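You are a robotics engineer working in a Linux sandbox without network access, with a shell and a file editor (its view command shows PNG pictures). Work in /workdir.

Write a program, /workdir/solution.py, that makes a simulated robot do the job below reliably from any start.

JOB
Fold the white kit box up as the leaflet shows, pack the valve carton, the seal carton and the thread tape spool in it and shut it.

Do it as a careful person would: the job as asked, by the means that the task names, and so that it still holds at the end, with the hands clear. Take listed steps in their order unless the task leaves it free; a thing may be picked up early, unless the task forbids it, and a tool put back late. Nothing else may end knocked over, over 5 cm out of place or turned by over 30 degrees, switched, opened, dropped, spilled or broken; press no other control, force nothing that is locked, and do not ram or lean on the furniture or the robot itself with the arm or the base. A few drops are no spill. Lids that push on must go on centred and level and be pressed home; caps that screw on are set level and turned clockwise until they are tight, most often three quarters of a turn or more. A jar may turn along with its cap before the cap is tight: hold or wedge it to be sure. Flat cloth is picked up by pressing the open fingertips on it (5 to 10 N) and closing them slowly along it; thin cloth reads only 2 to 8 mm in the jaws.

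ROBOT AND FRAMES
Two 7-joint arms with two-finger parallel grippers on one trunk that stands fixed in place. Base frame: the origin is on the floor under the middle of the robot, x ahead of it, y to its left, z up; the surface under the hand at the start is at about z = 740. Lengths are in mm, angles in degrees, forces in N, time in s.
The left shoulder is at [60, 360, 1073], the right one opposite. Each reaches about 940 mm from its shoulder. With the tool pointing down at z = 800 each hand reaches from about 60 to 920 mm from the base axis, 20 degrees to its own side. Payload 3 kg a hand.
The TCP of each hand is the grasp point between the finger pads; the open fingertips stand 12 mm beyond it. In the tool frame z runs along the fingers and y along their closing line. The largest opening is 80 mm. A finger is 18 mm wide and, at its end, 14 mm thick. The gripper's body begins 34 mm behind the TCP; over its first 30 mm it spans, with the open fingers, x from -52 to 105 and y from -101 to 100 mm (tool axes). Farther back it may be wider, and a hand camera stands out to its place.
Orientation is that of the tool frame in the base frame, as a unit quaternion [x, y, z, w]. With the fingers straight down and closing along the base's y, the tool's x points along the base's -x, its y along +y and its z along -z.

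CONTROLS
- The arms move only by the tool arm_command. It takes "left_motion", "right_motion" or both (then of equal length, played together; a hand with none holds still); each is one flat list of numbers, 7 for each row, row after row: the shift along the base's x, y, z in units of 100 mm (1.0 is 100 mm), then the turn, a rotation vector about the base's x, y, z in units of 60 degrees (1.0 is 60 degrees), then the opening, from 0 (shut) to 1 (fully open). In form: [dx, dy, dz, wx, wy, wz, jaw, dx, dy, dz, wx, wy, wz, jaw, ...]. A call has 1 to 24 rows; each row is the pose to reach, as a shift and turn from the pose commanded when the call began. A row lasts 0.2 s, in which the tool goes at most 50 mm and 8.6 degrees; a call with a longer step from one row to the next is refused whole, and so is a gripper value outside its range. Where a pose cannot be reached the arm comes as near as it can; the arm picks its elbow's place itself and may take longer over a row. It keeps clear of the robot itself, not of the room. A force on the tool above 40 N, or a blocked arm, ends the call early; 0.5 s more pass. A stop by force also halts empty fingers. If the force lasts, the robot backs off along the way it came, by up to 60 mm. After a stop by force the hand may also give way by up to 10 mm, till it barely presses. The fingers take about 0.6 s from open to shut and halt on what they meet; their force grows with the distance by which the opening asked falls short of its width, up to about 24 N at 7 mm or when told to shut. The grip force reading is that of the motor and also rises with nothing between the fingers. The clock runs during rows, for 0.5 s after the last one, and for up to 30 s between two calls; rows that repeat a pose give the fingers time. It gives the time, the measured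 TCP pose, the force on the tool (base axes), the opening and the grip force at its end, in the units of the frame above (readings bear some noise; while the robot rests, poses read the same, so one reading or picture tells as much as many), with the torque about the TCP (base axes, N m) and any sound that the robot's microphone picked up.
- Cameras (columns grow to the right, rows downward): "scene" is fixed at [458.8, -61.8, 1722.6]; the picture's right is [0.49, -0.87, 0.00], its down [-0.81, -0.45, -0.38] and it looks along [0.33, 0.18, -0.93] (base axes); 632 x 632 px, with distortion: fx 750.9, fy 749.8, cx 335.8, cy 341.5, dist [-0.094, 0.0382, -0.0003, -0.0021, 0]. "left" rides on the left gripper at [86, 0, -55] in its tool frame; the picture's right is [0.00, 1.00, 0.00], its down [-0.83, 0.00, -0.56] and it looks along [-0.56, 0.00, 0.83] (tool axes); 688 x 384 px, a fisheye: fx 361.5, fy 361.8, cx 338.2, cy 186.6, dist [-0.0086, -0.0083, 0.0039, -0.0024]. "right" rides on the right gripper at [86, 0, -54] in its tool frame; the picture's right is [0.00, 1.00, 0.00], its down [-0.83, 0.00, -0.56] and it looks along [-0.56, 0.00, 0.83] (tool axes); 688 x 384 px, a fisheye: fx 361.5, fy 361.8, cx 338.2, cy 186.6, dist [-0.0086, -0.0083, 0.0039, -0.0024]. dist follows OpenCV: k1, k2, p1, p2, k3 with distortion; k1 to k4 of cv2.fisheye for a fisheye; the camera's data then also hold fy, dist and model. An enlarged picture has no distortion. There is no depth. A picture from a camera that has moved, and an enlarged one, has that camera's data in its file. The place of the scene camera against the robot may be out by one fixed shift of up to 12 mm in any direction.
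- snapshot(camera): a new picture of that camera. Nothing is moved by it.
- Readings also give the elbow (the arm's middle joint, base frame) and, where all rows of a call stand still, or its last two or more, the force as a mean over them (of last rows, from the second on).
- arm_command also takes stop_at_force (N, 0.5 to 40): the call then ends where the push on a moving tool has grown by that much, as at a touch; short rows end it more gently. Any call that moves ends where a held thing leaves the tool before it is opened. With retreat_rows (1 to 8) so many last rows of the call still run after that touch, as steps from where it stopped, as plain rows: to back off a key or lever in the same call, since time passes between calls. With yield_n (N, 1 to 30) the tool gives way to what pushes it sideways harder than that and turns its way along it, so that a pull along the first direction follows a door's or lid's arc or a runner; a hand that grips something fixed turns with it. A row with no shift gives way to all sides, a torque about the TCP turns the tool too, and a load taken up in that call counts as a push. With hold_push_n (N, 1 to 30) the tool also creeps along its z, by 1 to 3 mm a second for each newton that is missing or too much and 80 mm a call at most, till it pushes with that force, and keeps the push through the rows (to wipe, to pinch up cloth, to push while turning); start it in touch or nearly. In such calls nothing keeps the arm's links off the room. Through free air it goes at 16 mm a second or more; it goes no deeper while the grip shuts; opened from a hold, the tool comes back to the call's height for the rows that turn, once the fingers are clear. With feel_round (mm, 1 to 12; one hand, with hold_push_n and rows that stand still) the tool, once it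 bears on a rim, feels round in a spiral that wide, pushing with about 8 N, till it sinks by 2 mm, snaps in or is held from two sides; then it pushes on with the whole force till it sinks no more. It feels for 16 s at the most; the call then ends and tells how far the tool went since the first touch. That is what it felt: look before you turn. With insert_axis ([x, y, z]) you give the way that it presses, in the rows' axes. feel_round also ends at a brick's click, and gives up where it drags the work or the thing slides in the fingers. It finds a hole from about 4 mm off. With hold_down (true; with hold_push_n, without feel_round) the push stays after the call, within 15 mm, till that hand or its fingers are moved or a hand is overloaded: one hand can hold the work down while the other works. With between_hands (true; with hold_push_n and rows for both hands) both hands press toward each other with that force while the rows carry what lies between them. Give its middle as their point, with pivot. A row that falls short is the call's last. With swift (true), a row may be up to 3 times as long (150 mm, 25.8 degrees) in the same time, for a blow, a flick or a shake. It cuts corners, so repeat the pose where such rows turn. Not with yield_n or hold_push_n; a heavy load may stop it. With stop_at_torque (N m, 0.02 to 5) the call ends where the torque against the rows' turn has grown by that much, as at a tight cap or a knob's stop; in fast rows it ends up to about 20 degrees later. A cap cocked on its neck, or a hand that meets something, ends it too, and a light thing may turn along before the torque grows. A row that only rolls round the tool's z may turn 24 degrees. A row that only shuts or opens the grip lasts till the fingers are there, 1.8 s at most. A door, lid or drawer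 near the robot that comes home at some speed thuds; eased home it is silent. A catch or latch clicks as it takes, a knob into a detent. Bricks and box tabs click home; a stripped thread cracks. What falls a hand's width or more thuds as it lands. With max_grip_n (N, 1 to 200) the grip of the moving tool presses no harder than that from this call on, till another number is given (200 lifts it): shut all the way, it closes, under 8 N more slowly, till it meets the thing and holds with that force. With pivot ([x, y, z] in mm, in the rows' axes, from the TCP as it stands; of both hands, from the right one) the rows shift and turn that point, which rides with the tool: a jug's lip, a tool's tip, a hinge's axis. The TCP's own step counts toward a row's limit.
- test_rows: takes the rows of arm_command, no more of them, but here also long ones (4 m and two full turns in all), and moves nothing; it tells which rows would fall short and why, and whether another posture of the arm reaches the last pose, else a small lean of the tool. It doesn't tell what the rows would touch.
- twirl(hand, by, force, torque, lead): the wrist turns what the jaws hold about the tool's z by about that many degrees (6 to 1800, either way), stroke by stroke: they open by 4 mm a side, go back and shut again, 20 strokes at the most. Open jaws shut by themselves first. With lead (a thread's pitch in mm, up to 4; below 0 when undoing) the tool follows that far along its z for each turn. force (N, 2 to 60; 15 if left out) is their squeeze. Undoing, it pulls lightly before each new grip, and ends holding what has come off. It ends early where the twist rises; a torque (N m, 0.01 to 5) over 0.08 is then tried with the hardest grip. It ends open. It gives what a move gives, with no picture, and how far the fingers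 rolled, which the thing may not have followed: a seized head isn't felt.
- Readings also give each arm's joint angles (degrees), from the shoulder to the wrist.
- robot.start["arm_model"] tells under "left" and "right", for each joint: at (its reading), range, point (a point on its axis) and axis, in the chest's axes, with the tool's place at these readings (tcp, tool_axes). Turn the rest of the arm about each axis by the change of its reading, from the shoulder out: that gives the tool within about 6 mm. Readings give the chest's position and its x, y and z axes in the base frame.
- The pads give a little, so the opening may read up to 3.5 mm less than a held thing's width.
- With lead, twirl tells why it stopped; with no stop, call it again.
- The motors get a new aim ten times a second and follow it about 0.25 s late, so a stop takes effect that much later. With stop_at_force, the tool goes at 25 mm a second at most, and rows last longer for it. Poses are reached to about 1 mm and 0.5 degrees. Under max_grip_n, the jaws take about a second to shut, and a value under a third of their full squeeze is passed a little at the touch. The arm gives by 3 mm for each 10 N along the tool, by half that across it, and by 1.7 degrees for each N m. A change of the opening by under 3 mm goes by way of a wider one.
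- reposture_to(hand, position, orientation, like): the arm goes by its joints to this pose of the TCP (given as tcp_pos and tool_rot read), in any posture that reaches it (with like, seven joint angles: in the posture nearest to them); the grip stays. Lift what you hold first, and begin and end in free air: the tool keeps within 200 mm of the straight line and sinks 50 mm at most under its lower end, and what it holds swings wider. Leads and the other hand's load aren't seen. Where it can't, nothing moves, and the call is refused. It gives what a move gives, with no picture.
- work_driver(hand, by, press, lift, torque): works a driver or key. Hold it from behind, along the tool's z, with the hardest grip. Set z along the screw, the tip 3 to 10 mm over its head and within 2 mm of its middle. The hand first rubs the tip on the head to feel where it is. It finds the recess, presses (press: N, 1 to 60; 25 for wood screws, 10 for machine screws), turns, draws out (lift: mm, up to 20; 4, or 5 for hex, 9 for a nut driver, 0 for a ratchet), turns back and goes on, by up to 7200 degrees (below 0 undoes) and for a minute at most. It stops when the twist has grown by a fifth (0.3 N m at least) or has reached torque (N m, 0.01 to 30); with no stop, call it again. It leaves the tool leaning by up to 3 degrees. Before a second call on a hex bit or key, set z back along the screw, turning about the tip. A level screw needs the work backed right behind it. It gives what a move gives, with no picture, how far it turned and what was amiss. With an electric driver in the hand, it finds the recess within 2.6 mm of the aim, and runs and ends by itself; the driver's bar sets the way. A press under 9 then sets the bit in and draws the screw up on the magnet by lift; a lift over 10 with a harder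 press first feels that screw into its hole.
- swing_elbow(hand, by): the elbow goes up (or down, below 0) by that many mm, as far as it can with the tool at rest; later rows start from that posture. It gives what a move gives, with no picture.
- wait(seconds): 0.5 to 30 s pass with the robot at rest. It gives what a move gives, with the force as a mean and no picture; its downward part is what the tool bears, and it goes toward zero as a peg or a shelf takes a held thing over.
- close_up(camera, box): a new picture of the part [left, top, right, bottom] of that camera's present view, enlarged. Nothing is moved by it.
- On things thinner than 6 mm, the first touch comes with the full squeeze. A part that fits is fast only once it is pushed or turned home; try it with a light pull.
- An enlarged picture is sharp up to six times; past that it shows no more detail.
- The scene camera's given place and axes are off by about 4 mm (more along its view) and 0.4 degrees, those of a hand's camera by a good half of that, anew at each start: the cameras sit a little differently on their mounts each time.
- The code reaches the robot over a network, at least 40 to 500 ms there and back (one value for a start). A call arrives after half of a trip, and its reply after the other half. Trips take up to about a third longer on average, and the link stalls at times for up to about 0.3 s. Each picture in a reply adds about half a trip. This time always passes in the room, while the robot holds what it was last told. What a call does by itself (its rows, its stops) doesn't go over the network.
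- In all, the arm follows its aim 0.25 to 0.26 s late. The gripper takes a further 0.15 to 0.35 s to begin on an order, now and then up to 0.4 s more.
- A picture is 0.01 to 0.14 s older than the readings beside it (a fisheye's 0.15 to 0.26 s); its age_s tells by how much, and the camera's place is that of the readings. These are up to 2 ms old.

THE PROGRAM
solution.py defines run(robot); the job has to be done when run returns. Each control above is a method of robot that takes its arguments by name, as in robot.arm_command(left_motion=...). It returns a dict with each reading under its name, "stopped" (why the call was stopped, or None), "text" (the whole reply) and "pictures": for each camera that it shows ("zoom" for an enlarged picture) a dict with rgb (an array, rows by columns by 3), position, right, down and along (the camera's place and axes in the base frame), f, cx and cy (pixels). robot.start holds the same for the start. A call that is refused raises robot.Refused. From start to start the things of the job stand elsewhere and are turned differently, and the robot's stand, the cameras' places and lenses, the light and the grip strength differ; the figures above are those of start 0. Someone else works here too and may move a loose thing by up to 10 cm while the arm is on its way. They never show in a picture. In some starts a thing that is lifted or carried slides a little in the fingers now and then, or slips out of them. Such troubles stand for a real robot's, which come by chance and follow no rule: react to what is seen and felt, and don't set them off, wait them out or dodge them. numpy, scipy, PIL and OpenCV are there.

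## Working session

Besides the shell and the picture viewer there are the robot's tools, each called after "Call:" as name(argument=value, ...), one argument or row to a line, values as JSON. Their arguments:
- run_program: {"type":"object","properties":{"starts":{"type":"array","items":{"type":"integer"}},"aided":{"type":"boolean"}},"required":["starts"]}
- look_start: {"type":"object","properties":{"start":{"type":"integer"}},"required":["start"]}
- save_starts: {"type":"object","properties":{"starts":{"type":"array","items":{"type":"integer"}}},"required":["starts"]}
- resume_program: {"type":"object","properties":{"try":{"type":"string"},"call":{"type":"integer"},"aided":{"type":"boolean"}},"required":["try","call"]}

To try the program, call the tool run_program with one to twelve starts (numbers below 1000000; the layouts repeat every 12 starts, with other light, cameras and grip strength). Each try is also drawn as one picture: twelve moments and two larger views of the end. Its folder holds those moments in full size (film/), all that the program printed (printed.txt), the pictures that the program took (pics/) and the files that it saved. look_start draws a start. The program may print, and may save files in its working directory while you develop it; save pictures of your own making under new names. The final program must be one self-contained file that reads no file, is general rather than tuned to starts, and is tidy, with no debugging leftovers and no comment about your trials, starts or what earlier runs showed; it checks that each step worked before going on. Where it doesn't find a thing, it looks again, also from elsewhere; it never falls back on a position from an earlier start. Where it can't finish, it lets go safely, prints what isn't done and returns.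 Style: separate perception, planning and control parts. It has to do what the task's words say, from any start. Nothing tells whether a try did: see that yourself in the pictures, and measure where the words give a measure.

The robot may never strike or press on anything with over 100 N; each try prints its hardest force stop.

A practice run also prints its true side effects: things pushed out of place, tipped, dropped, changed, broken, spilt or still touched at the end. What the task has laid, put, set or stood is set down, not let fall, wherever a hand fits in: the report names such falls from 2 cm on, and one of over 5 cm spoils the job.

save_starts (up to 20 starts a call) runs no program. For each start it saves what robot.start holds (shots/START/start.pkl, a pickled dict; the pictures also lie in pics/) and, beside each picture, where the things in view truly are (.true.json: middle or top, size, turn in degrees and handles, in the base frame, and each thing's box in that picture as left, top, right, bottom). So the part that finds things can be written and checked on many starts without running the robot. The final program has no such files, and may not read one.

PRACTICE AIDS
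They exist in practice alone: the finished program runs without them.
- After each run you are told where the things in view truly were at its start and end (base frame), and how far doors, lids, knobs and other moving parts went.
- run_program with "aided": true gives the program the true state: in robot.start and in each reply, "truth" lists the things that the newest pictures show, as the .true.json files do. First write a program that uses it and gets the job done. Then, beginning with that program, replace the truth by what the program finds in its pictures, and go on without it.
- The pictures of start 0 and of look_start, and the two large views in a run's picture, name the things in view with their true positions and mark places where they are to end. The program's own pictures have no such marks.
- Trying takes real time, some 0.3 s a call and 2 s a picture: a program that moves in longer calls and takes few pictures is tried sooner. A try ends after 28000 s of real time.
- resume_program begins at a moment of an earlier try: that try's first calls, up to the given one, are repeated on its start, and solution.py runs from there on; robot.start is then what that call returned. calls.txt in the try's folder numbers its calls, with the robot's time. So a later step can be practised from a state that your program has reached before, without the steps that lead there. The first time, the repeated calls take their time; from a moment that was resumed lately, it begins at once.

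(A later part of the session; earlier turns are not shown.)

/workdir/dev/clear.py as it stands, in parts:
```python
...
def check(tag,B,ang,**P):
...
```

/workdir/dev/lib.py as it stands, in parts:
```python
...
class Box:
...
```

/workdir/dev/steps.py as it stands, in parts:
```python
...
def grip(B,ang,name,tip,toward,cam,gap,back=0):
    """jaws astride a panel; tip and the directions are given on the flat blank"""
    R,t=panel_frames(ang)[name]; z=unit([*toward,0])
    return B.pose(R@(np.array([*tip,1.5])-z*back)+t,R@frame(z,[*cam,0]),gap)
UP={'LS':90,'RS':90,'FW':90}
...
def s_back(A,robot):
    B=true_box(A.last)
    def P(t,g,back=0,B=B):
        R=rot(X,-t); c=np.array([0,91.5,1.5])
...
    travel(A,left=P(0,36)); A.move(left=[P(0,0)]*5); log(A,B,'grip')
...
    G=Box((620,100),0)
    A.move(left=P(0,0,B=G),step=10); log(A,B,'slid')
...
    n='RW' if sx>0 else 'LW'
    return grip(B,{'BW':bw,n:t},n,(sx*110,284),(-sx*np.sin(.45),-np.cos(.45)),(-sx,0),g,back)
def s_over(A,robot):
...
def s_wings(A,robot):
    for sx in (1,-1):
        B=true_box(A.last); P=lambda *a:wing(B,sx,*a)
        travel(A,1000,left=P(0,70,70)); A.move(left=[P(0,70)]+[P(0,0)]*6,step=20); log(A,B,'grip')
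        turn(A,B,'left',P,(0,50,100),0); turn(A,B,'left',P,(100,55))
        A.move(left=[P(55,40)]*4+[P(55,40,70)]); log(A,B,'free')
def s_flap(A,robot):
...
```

```bash
cd /workdir/dev; cat > c1.py <<'E'
from clear import *
exec(open('steps.py').read())
print(M['left']['range'],M['right']['range'])
T=dict(UP,LFE=90,RFE=90,WT=80,IW=100,LBE=85,RBE=85,BW=32)
for x in (580,620):
 B=Box((x,100),0)
 for sp,cam in ((.45,-1),(.1,1)):
  for t,back in ((0,40),(0,0),(100,0)): check(f'{x} {sp} {t} {back}',B,{**T,'RW':t},left=grip(B,{'BW':32,'RW':t},'RW',(116,284),(-np.sin(sp),-np.cos(sp)),(cam,0),0,back))
E
python c1.py | paste - - | cut -c1-110
```

```text
[[-164.0, 164.0], [-99.0, 99.0], [-164.0, 164.0], [6.0, 174.0], [-164.0, 164.0], [-33.0, 179.0], [-209.0, 119.
  left ik 0.0 q3 7 q4 45 q7 -30 table 54 card: cam-FL 51 stalk-FL 68 body-FL 69	580 0.45 0 0
  left ik 0.0 q3 3 q4 60 q7 -35 table 35 card: cam-FL 11 stalk-FL 28 body-RW 33	580 0.45 100 0
  left ik 0.0 q3 3 q4 116 q7 -137 table 126 card: cam-FL 13 body-FL 18 body-LID 24	580 0.1 0 40
  left ik 0.0 q3 41 q4 88 q7 -209 table 62 card: block-FL 24 body-FL 40 body-LID 58	580 0.1 0 0
  left ik 0.0 q3 42 q4 92 q7 -209 table 41 card: block-FL 2 body-LID 23 body-FL 26	580 0.1 100 0
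  left ik 0.0 q3 -1 q4 109 q7 32 table 124 card: block-FL 2 body-FL 2 body-LID 14	620 0.45 0 40
  left ik 16.3 q3 48 q4 27 q7 -16 table 54 card: cam-FL 51 stalk-FL 68 body-FL 69	620 0.45 0 0
  left ik 2.3 q3 48 q4 27 q7 -16 table 35 card: cam-FL 11 stalk-FL 28 body-RW 33	620 0.45 100 0
  left ik 0.0 q3 4 q4 108 q7 -133 table 126 card: cam-FL 13 body-FL 18 body-LID 24	620 0.1 0 40
  left ik 0.0 q3 32 q4 75 q7 -209 table 62 card: block-FL 24 body-FL 40 body-LID 58	620 0.1 0 0
  left ik 0.0 q3 35 q4 79 q7 -209 table 41 card: block-FL 2 body-LID 23 body-FL 26	620 0.1 100 0
  left ik 0.0 q3 1 q4 100 q7 36 table 124 card: block-FL 2 body-FL 2 body-LID 14	
```

```bash
cd /workdir; sed -i "s/(620,100)/(575,100)/; s/P(0,70,70)/P(0,70,36)/; s/P(55,40,70)/P(55,40,45)/; s/(sx\*110,284)/(sx*112,284)/" dev/steps.py; ./B "back wall wings flap look" 40 107
```

```text
(no output)
```

Call:
resume_program(
  try="040_start3",
  call=107,
  aided=true,
)

```text
start 3: the program ran to its end; ended at 390 s after 31 calls; force stops 0; side effects: kit box roll is still touched; picture: runs/043_start3/film.png
truly, at the start (base frame, mm): white kit box middle [703.0, 162.0, 741.0], turned 24.0 degrees; valve carton middle [843.0, -149.0, 750.0], turned -60.0 degrees; white kit box inside top [703.0, 164.0, 743.0], turned 24.0 degrees; seal carton middle [715.0, -105.0, 750.0], turned -107.0 degrees; thread tape spool middle [709.0, -192.0, 749.0], turned -99.0 degrees; white kit box left back ear middle [553.0, 224.0, 741.0], turned to 0.0 degrees (shut 90.0, open 0.0); white kit box left lid wing middle [515.0, 335.0, 741.0], turned to 0.0 degrees (shut 90.0, open 0.0); white kit box back wall middle [656.0, 270.0, 741.0], turned to -0.0 degrees (shut 90.0, open 0.0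); white kit box lid middle [610.0, 374.0, 741.0], turned to -0.0 degrees (shut 90.0, open 0.0); white kit box left side middle [600.0, 116.0, 741.0], turned to -0.0 degrees (shut 90.0, open 0.0); white kit box lid flap middle [566.0, 473.0, 741.0], turned to 0.0 degrees (shut 90.0, open 0.0); white kit box right back ear middle [759.0, 315.0, 741.0], turned to 0.0 degrees (shut 90.0, open 0.0); white kit box right lid wing middle [703.0, 418.0, 741.0], turned to 0.0 degrees (shut 90.0, open 0.0); white kit box left front ear middle [648.0, 9.0, 741.0], turned to -0.0 degrees (shut 90.0, open 0.0); white kit box right side middle [807.0, 208.0, 741.0], turned to -0.0 degrees (shut 90.0, open 0.0); white kit box front wall middle [751.0, 54.0, 741.0], turned to -0.0 degrees (shut 90.0, open 0.0)
truly, at the end (base frame, mm): white kit box middle [576.0, 106.0, 741.0], turned 1.0 degrees; valve carton middle [843.0, -149.0, 750.0], turned -60.0 degrees; white kit box inside top [576.0, 108.0, 743.0], turned 1.0 degrees; seal carton middle [715.0, -105.0, 750.0], turned -107.0 degrees; thread tape spool middle [709.0, -192.0, 749.0], turned -99.0 degrees; white kit box wall top middle [577.0, 18.0, 795.0], turned to 81.0 degrees (shut 90.0, open 0.0); white kit box left front ear middle [520.0, 17.0, 768.0], turned to 89.6 degrees (shut 90.0, open 0.0); white kit box inner wall middle [577.0, 22.0, 769.0], turned to 98.1 degrees (shut 90.0, open 0.0); white kit box front wall middle [577.0, 14.0, 768.0], turned to 89.5 degrees (shut 90.0, open 0.0); white kit box lid flap middle [572.0, 380.0, 890.0], turned to 68.4 degrees (shut 90.0, open 0.0); white kit box left side middle [489.0, 105.0, 768.0], turned to 89.8 degrees (shut 90.0, open 0.0); white kit box right lid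 wing middle [668.0, 309.0, 835.0], turned to 48.9 degrees (shut 90.0, open 0.0); white kit box lid middle [573.0, 313.0, 820.0], turned to -0.7 degrees (shut 90.0, open 0.0); white kit box right side middle [662.0, 108.0, 768.0], turned to 89.6 degrees (shut 90.0, open 0.0); white kit box left back ear middle [517.0, 196.0, 768.0], turned to 85.5 degrees (shut 90.0, open 0.0); white kit box left lid wing middle [477.0, 306.0, 835.0], turned to 49.4 degrees (shut 90.0, open 0.0)
truly, parts that move: white kit box left back ear turns from 90 (shut) to 0 (open) degrees: 0 at the start, 0 to 89.5 on the way, 85.5 at the end; white kit box left lid wing turns from 90 (shut) to 0 (open) degrees: 0 at the start, 0 to 99.6 on the way, 49.4 at the end; white kit box back wall turns from 90 (shut) to 0 (open) degrees: -0 at the start, -0.1 to 88.1 on the way, 33.1 at the end; white kit box lid turns from 90 (shut) to 0 (open) degrees: -0 at the start, -2.3 to 1.4 on the way, -0.7 at the end; white kit box left side turns from 90 (shut) to 0 (open) degrees: -0 at the start, -0 to 89.9 on the way, 89.8 at the end; white kit box lid flap turns from 90 (shut) to 0 (open) degrees: 0 at the start, 0 to 117.4 on the way, 68.4 at the end; white kit box right back ear turns from 90 (shut) to 0 (open) degrees: 0 at the start, 0 to 89.5 on the way, 85.4 at the end; white kit box right lid wing turns from 90 (shut) to 0 (open) degrees: 0 at the start, 0 to 98.7 on the way, 48.9 at the end
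```

```bash
cd /workdir; ./L | sed 's/|r e[-0-9.,]* /|r /' | tail -n +7
```

```text
free     #114 |l |r | WT=80.8 IW=98.3
== wall #114
wall     #116 |l |r F-0.8,1.4,5.7 |
== wings #116
grip     #118 |l g2.2 |r F-0.3,0.2,5.0 |
turn 50 T0.27 #119 |l g2.2 |r F-1.0,-0.5,5.6 | box 574,102,742 yaw 0 tilt 0 LID=-0.5 RW=48.6
turn 100 T0.15 #120 |l F1.3,0.7,1.0 g2.2 |r F-0.3,-0.3,4.8 | box 574,102,742 yaw 0 tilt 1 LID=0.7 RW=98.7
turn 55 T0.08 #121 |l g2.2 |r F-0.0,-1.0,3.6 | box 574,102,742 yaw 0 tilt 0 RW=54.8
free     #122 |l |r F0.3,-1.5,4.5 | box 574,102,741 yaw 0 tilt 0 LID=-0.7 RW=49.1
grip     #124 |l e1.6,-2.1,-2.0 g2.9 |r F-0.0,-0.6,3.4 |
turn 50 T0.21 #125 |l g2.9 |r F0.0,0.4,3.5 | box 574,104,743 yaw 0 tilt 1 LW=49.4
turn 100 T0.11 #126 |l g2.9 |r | box 575,106,742 yaw 0 tilt 0 LID=-1.9 LW=99.6
turn 55 T0.08 #127 |l g2.9 |r | box 575,106,742 yaw 1 tilt 0 BW=35.3 LW=54.8
free     #128 |l |r | box 575,107,741 yaw 1 tilt 0 LW=49.5
== flap #128
grip     #130 |l g2.6 |r | box 575,107,742 yaw 1 tilt 0 FL=0.5
turn 60 T0.19 #131 |l F-0.8,1.1,1.2 g2.6 |r F0.5,-0.1,1.6 | box 577,106,741 yaw 1 tilt 0 LID=1.4 FL=58.8
turn 100 T0.07 #132 |l F1.1,0.3,1.2 g2.6 |r | box 576,107,742 yaw 1 tilt 0 FL=98.8
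turn 118 T0.08 #133 |l g2.6 |r | box 576,106,742 yaw 1 tilt 0 BW=33.2 FL=117.3
turn 68 T0.07 #135 |l g2.4 |r | box 576,106,741 yaw 1 tilt 0 RS=89.6 LID=-0.7 FL=68.4
free     #136 |l |r F-0.9,0.4,1.5 |
== look #136
```

```bash
cd /workdir; ls; ls dev; cat B; cat L; cat dev/lib.py
```

```text
B
L
dev
pics
runs
shots
solution.py
start0
tmp
c1.py
clear.py
e1.py
e2.py
e3.py
e4.py
e5.py
e5b.py
e6.py
e7.py
g.py
kin.py
lib.py
m1.py
model.py
res.py
steps.py
top.py
util.py
#!/bin/bash
# B "steps" [run call]
cd /workdir; (cat dev/lib.py dev/model.py; echo "STEPS='$1'"; [ -n "$2" ] && dev/res.py $2 $3; cat dev/steps.py) > solution.py; python -c "import ast;ast.parse(open('solution.py').read())"
#!/usr/bin/env python
import glob,time,re,sys
ds=sorted(glob.glob('/workdir/runs/*'))
for d in ([d for d in ds if int(d.split('/')[-1][:3]) in map(int,sys.argv[1:])] or ds[-1:]):
    print(d,time.strftime('%H:%M'))
    calls=[(l.split()[0],float(l.split()[1])) for l in open(d+'/calls.txt')]
    for l in open(d+'/log.txt'):
        m=re.search(r' t(\d+\.\d)',l)
        if m:
            c=[n for n,t in calls if t<=float(m[1])+.051]; l=l.replace(m[0],' #'+(c[-1] if c else '0'),1)
        print(l.rstrip())
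import json
import numpy as np
from scipy.spatial.transform import Rotation as Rot, Slerp
np.set_printoptions(precision=1, suppress=True, linewidth=200)
HANDS=('left','right')
def unit(v):
    v=np.asarray(v,float); return v/np.linalg.norm(v)
def rot(axis,deg):
    return Rot.from_rotvec(unit(axis)*np.radians(deg)).as_matrix()
X,Y,Z=np.eye(3)
DOWN=np.diag([-1.,1,-1])
def frame(z,x):
    z=unit(z); x=np.asarray(x,float); x=unit(x-z*(x@z)); return np.column_stack([x,np.cross(z,x),z])
class Abort(Exception): pass
class Pose:
    def __init__(s,p,R,gap): s.p=np.asarray(p,float); s.R=np.asarray(R,float); s.gap=float(gap)
    def moved(s,d=(0,0,0),gap=None): return Pose(s.p+np.asarray(d,float),s.R,s.gap if gap is None else gap)
def between(a,b,t):
    w=Rot.from_matrix(b.R@a.R.T).as_rotvec()
    return Pose(a.p+(b.p-a.p)*t,Rot.from_rotvec(w*t).as_matrix()@a.R,a.gap+(b.gap-a.gap)*t)
def turn_of(a,b): return np.degrees(Rot.from_matrix(b.R@a.R.T).magnitude())
class Arms:
    def __init__(s,robot):
        s.robot=robot; s.last=robot.start
        if 'left_tcp_pos' not in s.last: s.last=robot.wait(seconds=0.5)
        s.cmd={h:s.measured(h) for h in HANDS}
    def measured(s,h):
        r=s.last; return Pose(r[h+'_tcp_pos'],Rot.from_quat(r[h+'_tool_rot']).as_matrix(),np.clip(r[h+'_finger_gap'],0,80))
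    def force(s,h): return np.array(s.last[h+'_ft_force'])
    def move(s,left=None,right=None,step=40,turn=8,**kw):
        paths={h:(p if isinstance(p,list) else [p]) for h,p in zip(HANDS,(left,right)) if p is not None}
        n=max(map(len,paths.values()))
        for h in paths: paths[h]=[s.cmd[h]]+paths[h]+[paths[h][-1]]*(n-len(paths[h]))
        rows={h:[] for h in paths}
        for i in range(n):
            k=max(int(np.ceil(max(np.linalg.norm(p[i+1].p-p[i].p)/step,turn_of(p[i],p[i+1])/turn,1e-6))) for p in paths.values())
            for h,p in paths.items(): rows[h]+=[between(p[i],p[i+1],(j+1)/k) for j in range(k)]
        total=len(next(iter(rows.values())))
        nxt=0
        while nxt<total:
            a=nxt; nxt+=24; args={}
            for h in rows:
                c=s.cmd[h]; flat=[]
                for q in rows[h][a:a+24]:
                    flat+=list((q.p-c.p)/100)+list(np.degrees(Rot.from_matrix(q.R@c.R.T).as_rotvec())/60)+[np.clip(q.gap/80,0,1)]
                args[h+'_motion']=[float(v) for v in flat]
            s.last=s.robot.arm_command(**args,**kw)
            for h in rows: s.cmd[h]=rows[h][a:a+24][-1]
            with open('rec.jsonl','a') as f: print(json.dumps({'r':{k:v for k,v in s.last.items() if k not in ('text','pictures')},'cmd':{h:[s.cmd[h].p.tolist(),s.cmd[h].R.tolist(),s.cmd[h].gap] for h in HANDS}}),file=f)
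            for k,v in s.last.items():
                if 'out of reach' in k:
                    out('SHORT',k[:5],v[:130])
                    h=k.split()[0]; m=s.measured(h); miss=np.linalg.norm(m.p-s.cmd[h].p)+turn_of(m,s.cmd[h])
                    s.cmd[h]=Pose(m.p,m.R,s.cmd[h].gap)
                    if miss>12: raise Abort
                if 'sound' in k or 'heard' in k: out('SOUND',k,v)
            if 'click' in s.last['text']: out('CLICK',[l for l in s.last['text'].split('\n') if 'click' in l])
            if s.last['stopped']:
                out('STOP',s.last['stopped'][11:45])
                for h in set(rows)|{h for h in HANDS if f'({h} hand' in s.last['stopped']}:
                    m=s.measured(h); s.cmd[h]=Pose(m.p,m.R,s.cmd[h].gap)
                if 'left the tool' in s.last['stopped']:
                    nxt=min(a+int(s.last['stopped'].split()[3]),total-1); continue
                if 'stop_at_force' not in kw: raise Abort
                return False
        return True
SHORT={'left side':'LS','right side':'RS','left front ear':'LFE','right front ear':'RFE','left back ear':'LBE','right back ear':'RBE','front wall':'FW','wall top':'WT','inner wall':'IW','back wall':'BW','lid':'LID','left lid wing':'LW','right lid wing':'RW','lid flap':'FL'}
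def truth(r):
    return {t['name']:t for t in r.get('truth') or []}
def tline(r):
    T=truth(r); b=T.get('white kit box')
    return (f"box {b['centre']} yaw {b['yaw']} tilt {b['tilt']} " if b else '')+' '.join(f"{v}={T['white kit box '+k]['now']:.0f}" for k,v in SHORT.items() if 'white kit box '+k in T)
def project(p,P):
    P=np.asarray(P,float); d=P-np.asarray(p['position'])
    x=d@np.asarray(p['right']); y=d@np.asarray(p['down']); z=d@np.asarray(p['along'])
    m=p.get('model'); fy=p.get('fy',p['f'])
    if m=='fisheye':
        r=np.hypot(x,y)+1e-9; th=np.arctan2(r,z); k=p['dist']; t2=th*th
        td=th*(1+k[0]*t2+k[1]*t2**2+k[2]*t2**3+k[3]*t2**4); a=x/r*td; b=y/r*td
    else:
        a=x/z; b=y/z
        if m=='radial':
            k1,k2,p1,p2,k3=p['dist']; r2=a*a+b*b; s=1+k1*r2+k2*r2**2+k3*r2**3
            a,b=a*s+2*p1*a*b+p2*(r2+2*a*a), b*s+p1*(r2+2*b*b)+2*p2*a*b
    return np.stack([p['f']*a+p['cx'],fy*b+p['cy']],-1)
def zoom(robot,cam,P,r):
    u=project(cam,P); h=r*cam['f']/((np.asarray(P)-cam['position'])@cam['along'])
    u=np.clip(u,h,632-h)
    return robot.close_up(camera='scene',box=[int(u[0]-h),int(u[1]-h),int(u[0]+h),int(u[1]+h)])
class Box:
    def __init__(s,c,yaw): s.c=np.array([c[0],c[1],740.]); s.R=rot(Z,yaw); s.yaw=yaw
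    def pt(s,p): return s.c+s.R@np.asarray(p,float)
    def pose(s,p,R,gap,at=(0,0,12)):
        Rw=s.R@R; return Pose(s.pt(p)-Rw@np.asarray(at,float),Rw,gap)
    def loc(s,P): return s.R.T@(np.asarray(P)-s.c)
PIV={'left side':(-86.5,0),'right side':(86.5,0),'front wall':(0,-91.5),'back wall':(0,91.5)}
FLAT={'left front ear':(-113.5,-88.7),'right front ear':(113.5,-88.7),'left back ear':(-113.5,88.3),'right back ear':(113.5,88.3),'wall top':(0,-144.7),'inner wall':(0,-152),'lid':(0,144.2),'left lid wing':(-82,230.6),'right lid wing':(82,230.6),'lid flap':(0,318)}
def true_box(r,flat=False):
    T=truth(r); b=T['white kit box']; a=[(0,0)]; w=[b['centre'][:2]]
    for k,v in ({**PIV,**FLAT} if flat else PIV).items():
        if 'white kit box '+k in T: a.append(v); w.append(T['white kit box '+k]['pivot'][:2])
    a=np.array(a,float); w=np.array(w,float)
    if len(a)<4: return Box(b['centre'],b['yaw'])
    a0=a-a.mean(0); w0=w-w.mean(0)
    yaw=np.degrees(np.arctan2((a0[:,0]*w0[:,1]-a0[:,1]*w0[:,0]).sum(),(a0*w0).sum()))
    return Box(w.mean(0)-rot(Z,yaw)[:2,:2]@a.mean(0),yaw)

def out(*a):
    with open('log.txt','a') as f: print(*a,file=f)
PREV={}
def changes(r):
    T=truth(r); s=''
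    b=T.get('white kit box')
    if b:
        v=(tuple(b['centre']),b['yaw'],b['tilt'])
        if PREV.get('box')!=v: s+='box %d,%d,%d yaw %d tilt %d '%(*v[0],v[1],v[2]); PREV['box']=v
    for k,n in SHORT.items():
        t=T.get('white kit box '+k)
        if t and abs(PREV.get(n,0)-t['now'])>=0.45: s+=f"{n}={t['now']:.1f} "; PREV[n]=t['now']
    return s
def fv(v): return ','.join('%.1f'%x for x in v)
def log(A,B,tag):
    s=f"{tag:8s} t{A.last['t']:.1f}"
    for h in HANDS:
        m=A.measured(h); F=B.R.T@A.force(h); e=B.R.T@(m.p-A.cmd[h].p)
        s+=f" |{h[0]}"
        if np.linalg.norm(F)>1.6: s+=f" F{fv(F)}"
        if np.linalg.norm(e)>3: s+=f" e{fv(e)}"
        if turn_of(m,A.cmd[h])>1.5: s+=f" rot{turn_of(m,A.cmd[h]):.0f}"
        if abs(m.gap-A.cmd[h].gap)>0.7: s+=f" g{m.gap:.1f}"
    out(s,'|',changes(A.last))
def press(A,h,f,d=-Z):
    for _ in range(8):
        now=-A.force(h)@d
        if abs(now-f)<2: break
        A.move(**{h:A.cmd[h].moved(d*np.clip((f-now)*0.25,-4,4))})

def ang(A,n):
    t=truth(A.last).get('white kit box '+n); return t['now'] if t else None
def fork(th,r,xp=40):
    """tilt and gap that put the ledge corner on the outer face of a side at angle th, r from its hinge"""
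    c,s=np.cos(np.radians(th)),np.sin(np.radians(th))
    d=np.array([86.5+r*c+1.5*s-xp,1.5+r*s-1.5*c-3])
    w=np.sqrt(d@d-18**2)
    return np.degrees(np.arctan2(d[1],d[0])-np.arctan2(18,w)),w-14
def fork_tip(th,phi,xp=40):
    c,s=np.cos(np.radians(th)),np.sin(np.radians(th))
    n=np.array([s,-c]); u=np.array([np.cos(np.radians(phi)),np.sin(np.radians(phi))])
    return phi,(1.5+n@[86.5-xp,-1.5])/(n@u)-14
```

```bash
cd /workdir; cat dev/model.py; cat dev/steps.py
```

```text
THICK=3.0
def _mirror(pts): return [(-x,y) for x,y in pts]
def _sym(pts): return pts+_mirror(pts)[::-1]
def _flip(pts): return [(x,-y) for x,y in pts]
_SIDE=[(86.5,-89),(140,-89),(140,89),(86.5,89)]
_EAR=[(90,88.7),(138,88.7),(138,128.5),(128,148.5),(90,148.5)]
_WING=[(82,151.5),(105,158),(121,176),(127.5,201),(127.5,294),(82,311)]
# name: parent, hinge point, outward direction, outline
PANELS={'base':(None,None,None,_sym([(86.5,-91.5),(86.5,91.5)])),
 'LS':('base',(-86.5,0),(-1,0),_mirror(_SIDE)),'RS':('base',(86.5,0),(1,0),_SIDE),
 'LFE':('LS',(-113.5,-88.7),(0,-1),_flip(_mirror(_EAR))),'RFE':('RS',(113.5,-88.7),(0,-1),_flip(_EAR)),
 'LBE':('LS',(-113.5,88.7),(0,1),_mirror(_EAR)),'RBE':('RS',(113.5,88.7),(0,1),_EAR),
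 'FW':('base',(0,-91.5),(0,-1),_sym([(88,-144.7),(88,-91.5)])),
 'WT':('FW',(0,-144.7),(0,-1),_sym([(84,-152),(84,-144.7)])),
 'IW':('WT',(0,-152),(0,-1),_sym([(81,-202.7),(84,-152)])),
 'BW':('base',(0,91.5),(0,1),_sym([(86.5,91.5),(86.5,144.2)])),
 'LID':('BW',(0,144.2),(0,1),_sym([(82.5,144.2),(82.5,318)])),
 'LW':('LID',(-82,230.6),(-1,0),_mirror(_WING)),'RW':('LID',(82,230.6),(1,0),_WING),
 'FL':('LID',(0,318),(0,1),_sym([(77.5,318),(66.5,363.5)]))}
def panel_frames(angles):
    F={'base':(np.eye(3),np.zeros(3))}
    for n,(par,h,o,_) in PANELS.items():
        if par is None: continue
        R,t=F[par]; p=np.array([*h,THICK/2]); r=rot(np.cross([*o,0],Z),angles.get(n,0))
        F[n]=(R@r,t+R@(p-r@p))
    return F
ANG={}
def true_box(r,flat=False):
    T=truth(r); a=[]; w=[]
    seen={v:T['white kit box '+k] for k,v in SHORT.items() if 'white kit box '+k in T}
    ANG.update({k:t['now'] for k,t in seen.items()})
    F=panel_frames(ANG)
    if 'white kit box' in T: a.append((0,0)); w.append(T['white kit box']['centre'][:2])
    for k,t in seen.items():
        R,p=F[k]; a.append((R@[*PANELS[k][1],1.5]+p)[:2]); w.append(t['pivot'][:2])
    a=np.array(a,float); w=np.array(w,float)
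    a0=a-a.mean(0); w0=w-w.mean(0)
    yaw=np.degrees(np.arctan2((a0[:,0]*w0[:,1]-a0[:,1]*w0[:,0]).sum(),(a0*w0).sum()))
    return Box(w.mean(0)-rot(Z,yaw)[:2,:2]@a.mean(0),yaw)
PARK={'left':Pose([450,470,1000],DOWN,80),'right':Pose([430,-200,1000],DOWN,80)}
def tool(cam,lean=(0,0)):
    """fingers down, camera toward cam, the top of the tool leaning by lean (degrees toward x, y)"""
    l=np.array([*lean,0.]); R=frame(-Z,cam)
    return rot(np.cross(Z,l),np.linalg.norm(l))@R if l.any() else R
def low_corner(R,g):
    c=np.array([[sx*9,sy*(g/2+14),12] for sx in(-1,1) for sy in(-1,1)],float)
    return c[np.argmin((c@R.T)[:,2])]
def corner_pose(B,p,R,g): return B.pose(p,R,g,low_corner(R,g))
def yaw_of(h,R):
    a=np.degrees(np.arctan2(-R[0,1]-R[1,0],R[1,1]-R[0,0])); mid=-56 if h=='left' else 65
    return (a-mid+180)%360-180+mid
def route(A,h,goal,z):
    """up to z, across while turning the way the wrist allows, and down"""
    c=A.cmd[h]; a,b=yaw_of(h,c.R),yaw_of(h,goal.R)
    up=Pose([*c.p[:2],max(z,c.p[2])],c.R,c.gap); over=Pose([*goal.p[:2],max(z,goal.p[2])],goal.R,goal.gap)
    mid=between(up,over,.5)
    if abs(a-b)>120: mid.R=rot(Z,(a+b)/2)@DOWN
    return [up,mid,over,goal]
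def travel(A,z=840,**goals): return A.move(**{h:route(A,h,g,z) for h,g in goals.items()})
def bear(A,hands,f):
    for _ in range(6):
        err={h:f-A.force(h)[2] for h in hands}
        if max(map(abs,err.values()))<1.5: break
        A.move(**{h:A.cmd[h].moved(-Z*np.clip(e*0.4,-4,4)) for h,e in err.items()})
def hold(A,B,h,p,R,g,f,z=840):
    travel(A,z,**{h:corner_pose(B,[*p,12],R,g)})
    A.move(**{h:corner_pose(B,[*p,3-f*0.5],R,g)},step=4); bear(A,[h],f); log(A,B,'hold')
def drag(A,B,G):
    spots={'left':((0,200),tool(-X,(-8,8))),'right':((-20,-120),tool(-X,(-8,-8)))}
    def at(t,z):
        b=Box(B.c+(G.c-B.c)*t,B.yaw+(G.yaw-B.yaw)*t)
        return {h:corner_pose(b,[*p,z],R,0) for h,(p,R) in spots.items()}
    travel(A,**at(0,12)); A.move(**at(0,0),step=4); bear(A,HANDS,6); log(A,B,'pressed')
    dz={h:A.cmd[h].p-p.p for h,p in at(0,0).items()}
    A.move(**{h:[at(t,0)[h].moved(dz[h]) for t in np.linspace(0,1,5)[1:]] for h in HANDS},step=7); log(A,B,'dragged')
    A.move(**{h:A.cmd[h].moved([0,0,30]) for h in HANDS},step=15); log(A,B,'lifted')
def s_place(A,robot):
    G=Box((580,170),0)
    for _ in range(3):
        B=true_box(A.last); out('box',fv(B.c),'%.1f'%B.yaw)
        if np.linalg.norm(B.c-G.c)<5 and abs(B.yaw)<1.5: break
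        drag(A,B,G)
def unhold(A,h,d):
    A.move(**{h:[A.cmd[h].moved([0,0,16]),A.cmd[h].moved([0,0,70]),A.cmd[h].moved(d)]},step=20)
class Hook:
    """open jaws across a crease: the outer finger's ledge under the flap, the inner fingertip on the panel within"""
    def __init__(s,B,name,along,cam,skew=6):
        _,h,o,poly=PANELS[name]; s.B=B; s.o=np.array([*o,0.]); s.a=np.abs(np.cross(s.o,Z))
        s.h=s.o*(s.o[:2]@h)+s.a*along; s.cam=cam; s.skew=skew; s.L=max(np.array(poly)@o)-s.o[:2]@h
    def R(s,lean): return rot(np.cross(Z,s.o),lean)@tool(s.cam,-s.cam[:2]*s.skew)
    def ledge(s,u,z,lean,gap):
        R=s.R(lean); return s.B.pose(s.h+s.o*u+Z*z,R,gap,(9,gap/2*np.sign(R[:,1]@s.o),-6))
    def heel(s,u,z,lean,gap):
        R=s.R(lean); return s.B.pose(s.h+s.o*u+Z*z-18*s.cam,R,gap,(-9,-(gap/2+14)*np.sign(R[:,1]@s.o),12))
def crease(A,B,h,S):
    A.move(**{h:[S.heel(-24,4,0,48)]},step=4,turn=4); log(A,B,'seat')
    A.move(**{h:[S.heel(-24,1,-l,48) for l in (6,12,18,24)]},turn=3); log(A,B,'prised')
    A.move(**{h:[S.heel(-24,2,-l,48) for l in (18,12,6)]+[S.heel(-24,7,5,48),S.heel(-14,12,8,48),S.heel(-10,70,8,48)]},turn=6,step=15); log(A,B,'off')
def s_far(A,robot):
    B=true_box(A.last); S=Hook(B,'RS',20,Y); R=tool(-X,(-12,-12))
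    travel(A,left=S.ledge(60,60,12,80),right=corner_pose(B,[-125,-70,15],R,0))
    A.move(right=corner_pose(B,[-125,-70,-11],R,0),step=4); log(A,B,'lever')
    A.move(left=[S.ledge(60,25,12,80),S.ledge(S.L-11,25,12,80),S.ledge(S.L-11,28,18,48)],step=8); log(A,B,'under')
    A.move(right=[corner_pose(B,[-125,-70,z],R,0) for z in (-5,0,20,80)]); log(A,B,'unlever')
    crease(A,B,'left',S)
def s_near(A,robot):
    B=true_box(A.last); S=Hook(B,'LS',-10,-Y)
    travel(A,left=push_side(B,1,22,12,70),right=S.ledge(64,-5,34,48)); A.move(right=[S.ledge(S.L-8,-5,34,48),S.ledge(S.L-8,1,28,48)],step=6); log(A,B,'under')
    crease(A,B,'right',S)
def push_side(B,sx,th,off=0,up=0):
    c,n=np.cos(np.radians(th)),np.sin(np.radians(th))
    lean=np.interp(th,[30,90,150],[15,15,22]); k=np.interp(th,[20,50,95,110],[10,13,13,0]); r=53.5-np.interp(th,[95,110,150],[0,13,11])
    return B.pose([sx*(86.5+r*c+1.5*n+off),0,1.5+r*n-1.5*c+up],tool(rot(Z,15)@X*sx,(sx*lean,sx*8)),0,(-9,-14,12-k))
def s_squeeze(A,robot):
    B=true_box(A.last); P=lambda *a,**k:push_side(B,*a,**k)
    both=lambda ths,**kw:dict(left=[P(1,t,**kw) for t in ths],right=[P(-1,t,**kw) for t in ths])
    travel(A,left=P(1,22,12),right=P(-1,22,12)); A.move(**both([22]),step=4); log(A,B,'touch'); a=22
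    for b in (45,70,95,125,140,148):
        A.move(**both(np.linspace(a,b,int((b-a)/5)+2)[1:])); log(A,B,f'->{b}'); a=b
    A.last=robot.wait(seconds=8); log(A,B,'held')
    A.move(**both(np.linspace(a,70,12))); A.move(**both([70],off=10,up=50)); log(A,B,'free')
def s_more(A,robot):
    B=Box((581,173),0.7); P=lambda *a,**k:push_side(B,*a,**k); a=148
    both=lambda ths,**kw:dict(left=[P(1,t,**kw) for t in ths],right=[P(-1,t,**kw) for t in ths])
    for b in (153,158,163,168):
        A.move(**both(np.linspace(a,b,8)[1:])); log(A,B,f'->{b}'); a=b
    A.last=robot.wait(seconds=8); log(A,B,'held')
    A.move(**both(np.linspace(a,70,12))); A.move(**both([70],off=10,up=50)); log(A,B,'free')
    A.last=robot.wait(seconds=8); log(A,B,'rest')
def fold_ear(A,B,h,sx,sy,cam=1,top=160):
    def P(th,g,z=39,off=0,r=42):
        d=rot(Z,sx*sy*th)@(sy*Y); n=rot(Z,sx*sy*th)@(sx*X)
        return B.pose(np.array([sx*87.5,sy*88.7,z])+d*r+n*off,tool(d*cam),g)
    t0=ANG[('R' if sx>0 else 'L')+('B' if sy>0 else 'F')+'E']/2
    travel(A,**{h:P(t0,56,off=8)})
    A.move(**{h:[P(t0,30,off=4),P(t0,0),P(t0,0),P(t0,0)]},step=3); log(A,B,'grip')
    for a,b in ((t0,90),(90,top)):
        A.move(**{h:[P(t,0) for t in np.linspace(a,b,15)[1:]]}); log(A,B,f'ear {b} T%.2f'%A.last[h+'_ft_torque'][2])
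    A.move(**{h:[P(t,0) for t in np.linspace(top,85,10)[1:]]+[P(85,24)]*3+[P(85,24,80)]}); log(A,B,'free')
def s_fears(A,robot):
    B=true_box(A.last)
    hold(A,B,'left',(0,165),tool(-X,(6,-5)),76,5)
    for sx in (1,-1): fold_ear(A,true_box(A.last),'right',sx,-1)
def look(A,robot,P=(0,0,20),r=170):
    cam=robot.snapshot(camera='scene')['pictures']['scene']; zoom(robot,cam,true_box(A.last).pt(P),r)
def s_look(A,robot): look(A,robot)
def s_park(A,robot): travel(A,900,**PARK)
def s_front(A,robot):
    B=true_box(A.last)
    travel(A,right=B.pose([-74,-190,100],DOWN,80))
    A.move(left=A.cmd['left'].moved([0,0,20]),step=8)
    hold(A,B,'left',(35,42),tool(-X,(12,-5)),76,8,z=760)
    B=true_box(A.last)
    def P(x,th,r,phi,g=80,k=18,side=10):
        c,n=np.cos(np.radians(th)),np.sin(np.radians(th))
        return B.pose([x,-91.5-r*c-1.5*n,1.5+r*n-1.5*c],rot(Y,-side)@rot(X,-phi)@DOWN,g,(0,-g/2,12-k))
    travel(A,right=P(-78,-2,128,-23)); A.move(right=P(-78,-2,106,-23),step=5); log(A,B,'hooked')
    A.move(right=[P(-78,5,106,-23),P(-78,16,106,-20)],step=5); log(A,B,'lifted')
    A.move(right=[P(-40,17,106,-20),P(-15,18,106,-20,side=10)],step=8); log(A,B,'centred')
    A.move(right=[P(-15,t,np.interp(t,[18,60],[106,101]),-20,side=10,g=np.interp(t,[18,60],[80,40])) for t in (30,45,60,75)],step=8); log(A,B,'fw75')
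    A.move(right=[P(-15,t,103,-20,side=10,g=50) for t in (60,45)]+[P(-15,40,135,-20,side=10,g=50),P(-15,40,135,-20,side=10,g=50).moved([0,-50,30])],step=15); log(A,B,'let')
def s_roll(A,robot):
    B=true_box(A.last)
    def T(y,z,phi,k,g=60,side=18,back=14): return B.pose([-8,y,z],rot(Y,-side)@rot(X,-phi)@DOWN,g,(0,g/2+back,12-k))
    def W(th): return T(-91.5-111*np.cos(np.radians(th))-1.5,1.5+111*np.sin(np.radians(th)),-20,12)
    def Q(al,r,phi,k,**kw):
        c,n=np.cos(np.radians(al)),np.sin(np.radians(al)); return T(-91.5+r*n-1.5*c,54.7+r*c+1.5*n,phi,k,**kw)
    A.move(right=[W(35).moved([0,-25,40]),W(35).moved([0,-25,0])])
    A.move(right=[W(t) for t in (35,50,65,80,90)],step=8); log(A,B,'fw90')
    for qs in ([Q(20,46,-20,0)],[Q(35,46,-20,0),Q(50,46,-20,0)],[Q(65,46,-15,0),Q(80,46,-12,0)],[Q(88,52,-8,0),Q(93,65,0,0)]):
        A.move(right=qs,step=4); log(A,B,'roll')
    A.move(left=A.cmd['left'].moved([0,0,20]),step=8); hold(A,B,'left',(10,110),tool(-X,(8,-5)),76,7,z=760)
    def U(al,r=44,extra=0,tilt=0):
        c,n=np.cos(np.radians(al)),np.sin(np.radians(al)); y=-84.5+r*n-1.5*c
        return T(y-extra/2,max(14,55.5+r*c+1.5*n),-tilt,0,max(0,y+93-extra),np.interp(al,[100,125],[18,0]),0)
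    A.move(right=[U(al) for al in range(100,161,5)],step=6,turn=6); log(A,B,'160')
def s_pinch(A,robot):
    B=true_box(A.last)
    def V(w,tilt,g=0,z=14): return B.pose([-8,-93+w/2,z],rot(X,tilt)@DOWN,g)
    A.move(right=[V(22,-3,20),V(19,-5,10),V(18,-5),V(18,-5),V(18,-5)]); log(A,B,f'shut G{A.last["right_grasp_force"]:.0f}')
    for w,t in ((17,-1),(15,3),(13,7),(12,11),(11,5),(10,0)):
        A.move(right=V(w,t),turn=1.5); log(A,B,f'tilt {t} T{A.last["right_ft_torque"][0]}')
    A.move(right=[V(10,0,24)]*6); log(A,B,'open')
    A.move(right=V(10,0,24,90)); log(A,B,'off')
def grip(B,ang,name,tip,toward,cam,gap,back=0):
    """jaws astride a panel; tip and the directions are given on the flat blank"""
    R,t=panel_frames(ang)[name]; z=unit([*toward,0])
    return B.pose(R@(np.array([*tip,1.5])-z*back)+t,R@frame(z,[*cam,0]),gap)
UP={'LS':90,'RS':90,'FW':90}
def wall_press(B,z): return B.pose([-45,-91,z],tool(-Y,(-8,-30)),0,(9,14,12))
def s_wall(A,robot):
    B=true_box(A.last)
    travel(A,right=wall_press(B,68)); A.move(right=wall_press(B,54),step=4); bear(A,['right'],6); log(A,B,'wall')
def s_unwall(A,robot):
    c=A.cmd['right']; A.move(right=[c.moved([0,0,15]),c.moved([0,0,50]),c.moved([-40,-220,100],30)])
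def turn(A,B,h,P,stops,wait=0):
    for a,b in zip(stops,stops[1:]):
        A.move(**{h:[P(t,0) for t in np.linspace(a,b,int(abs(b-a)/7)+2)[1:]]}); log(A,B,f'turn {b} T%.2f'%np.linalg.norm(A.last[h+'_ft_torque']))
    if wait: A.last=A.robot.wait(seconds=wait)
def s_bears(A,robot):
    A.move(left=A.cmd['left'].moved([0,0,20]),step=8)
    for sx,n in ((1,'RBE'),(-1,'LBE')):
        B=true_box(A.last); t0=ANG[n]/2
        P=lambda t,g,back=0:grip(B,{**UP,n:t},n,(sx*124,132),(-sx,0),(0,sx),g,back)
        travel(A,left=P(t0,56)); A.move(left=[P(t0,0)]*5); log(A,B,'grip')
        turn(A,B,'left',P,(t0,148),4); turn(A,B,'left',P,(148,85))
        A.move(left=[P(85,24)]*4+[P(85,24,40)]); log(A,B,'free')
def s_back(A,robot):
    B=true_box(A.last)
    def P(t,g,back=0,B=B):
        R=rot(X,-t); c=np.array([0,91.5,1.5])
        return B.pose(c+R@([0,-88,17+back]-c),R@DOWN,g)
    travel(A,left=P(0,36)); A.move(left=[P(0,0)]*5); log(A,B,'grip')
    turn(A,B,'left',P,(0,90),8); turn(A,B,'left',P,(90,0))
    G=Box((575,100),0)
    A.move(left=P(0,0,B=G),step=10); log(A,B,'slid')
    A.move(left=[P(0,36,B=G)]*4+[P(0,36,70,B=G),G.pose([0,50,200],DOWN,36)]); log(A,B,'free')
def wing(B,sx,t,g,back=0,bw=33):
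    n='RW' if sx>0 else 'LW'
    return grip(B,{'BW':bw,n:t},n,(sx*112,284),(-sx*np.sin(.45),-np.cos(.45)),(-sx,0),g,back)
def s_over(A,robot):
    B=true_box(A.last); travel(A,1020,left=wing(B,1,0,70,70))
def s_wings(A,robot):
    for sx in (1,-1):
        B=true_box(A.last); P=lambda *a:wing(B,sx,*a)
        travel(A,1000,left=P(0,70,36)); A.move(left=[P(0,70)]+[P(0,0)]*6,step=20); log(A,B,'grip')
        turn(A,B,'left',P,(0,50,100),0); turn(A,B,'left',P,(100,55))
        A.move(left=[P(55,40)]*4+[P(55,40,45)]); log(A,B,'free')
def s_flap(A,robot):
    B=true_box(A.last)
    P=lambda t,g,back=0:grip(B,{'BW':34,'FL':t},'FL',(20,349),(-.3,-1),(-1,0),g,back)
    travel(A,1000,left=P(0,70,40)); A.move(left=[P(0,70)]+[P(0,0)]*6,step=20); log(A,B,'grip')
    turn(A,B,'left',P,(0,60,100,118),8); turn(A,B,'left',P,(118,68))
    A.move(left=[P(68,40)]*4+[P(68,40,50)]); log(A,B,'free')
def run(robot):
    A=Arms(robot)
    if 'CMD' in globals(): A.cmd={h:Pose(*CMD[h]) for h in HANDS}
    for s in STEPS.split():
        out('==',s,'t%.1f'%A.last['t'])
        try: globals()['s_'+s](A,robot)
        except Abort: log(A,Box((0,0),0),'ABORT'); break
```

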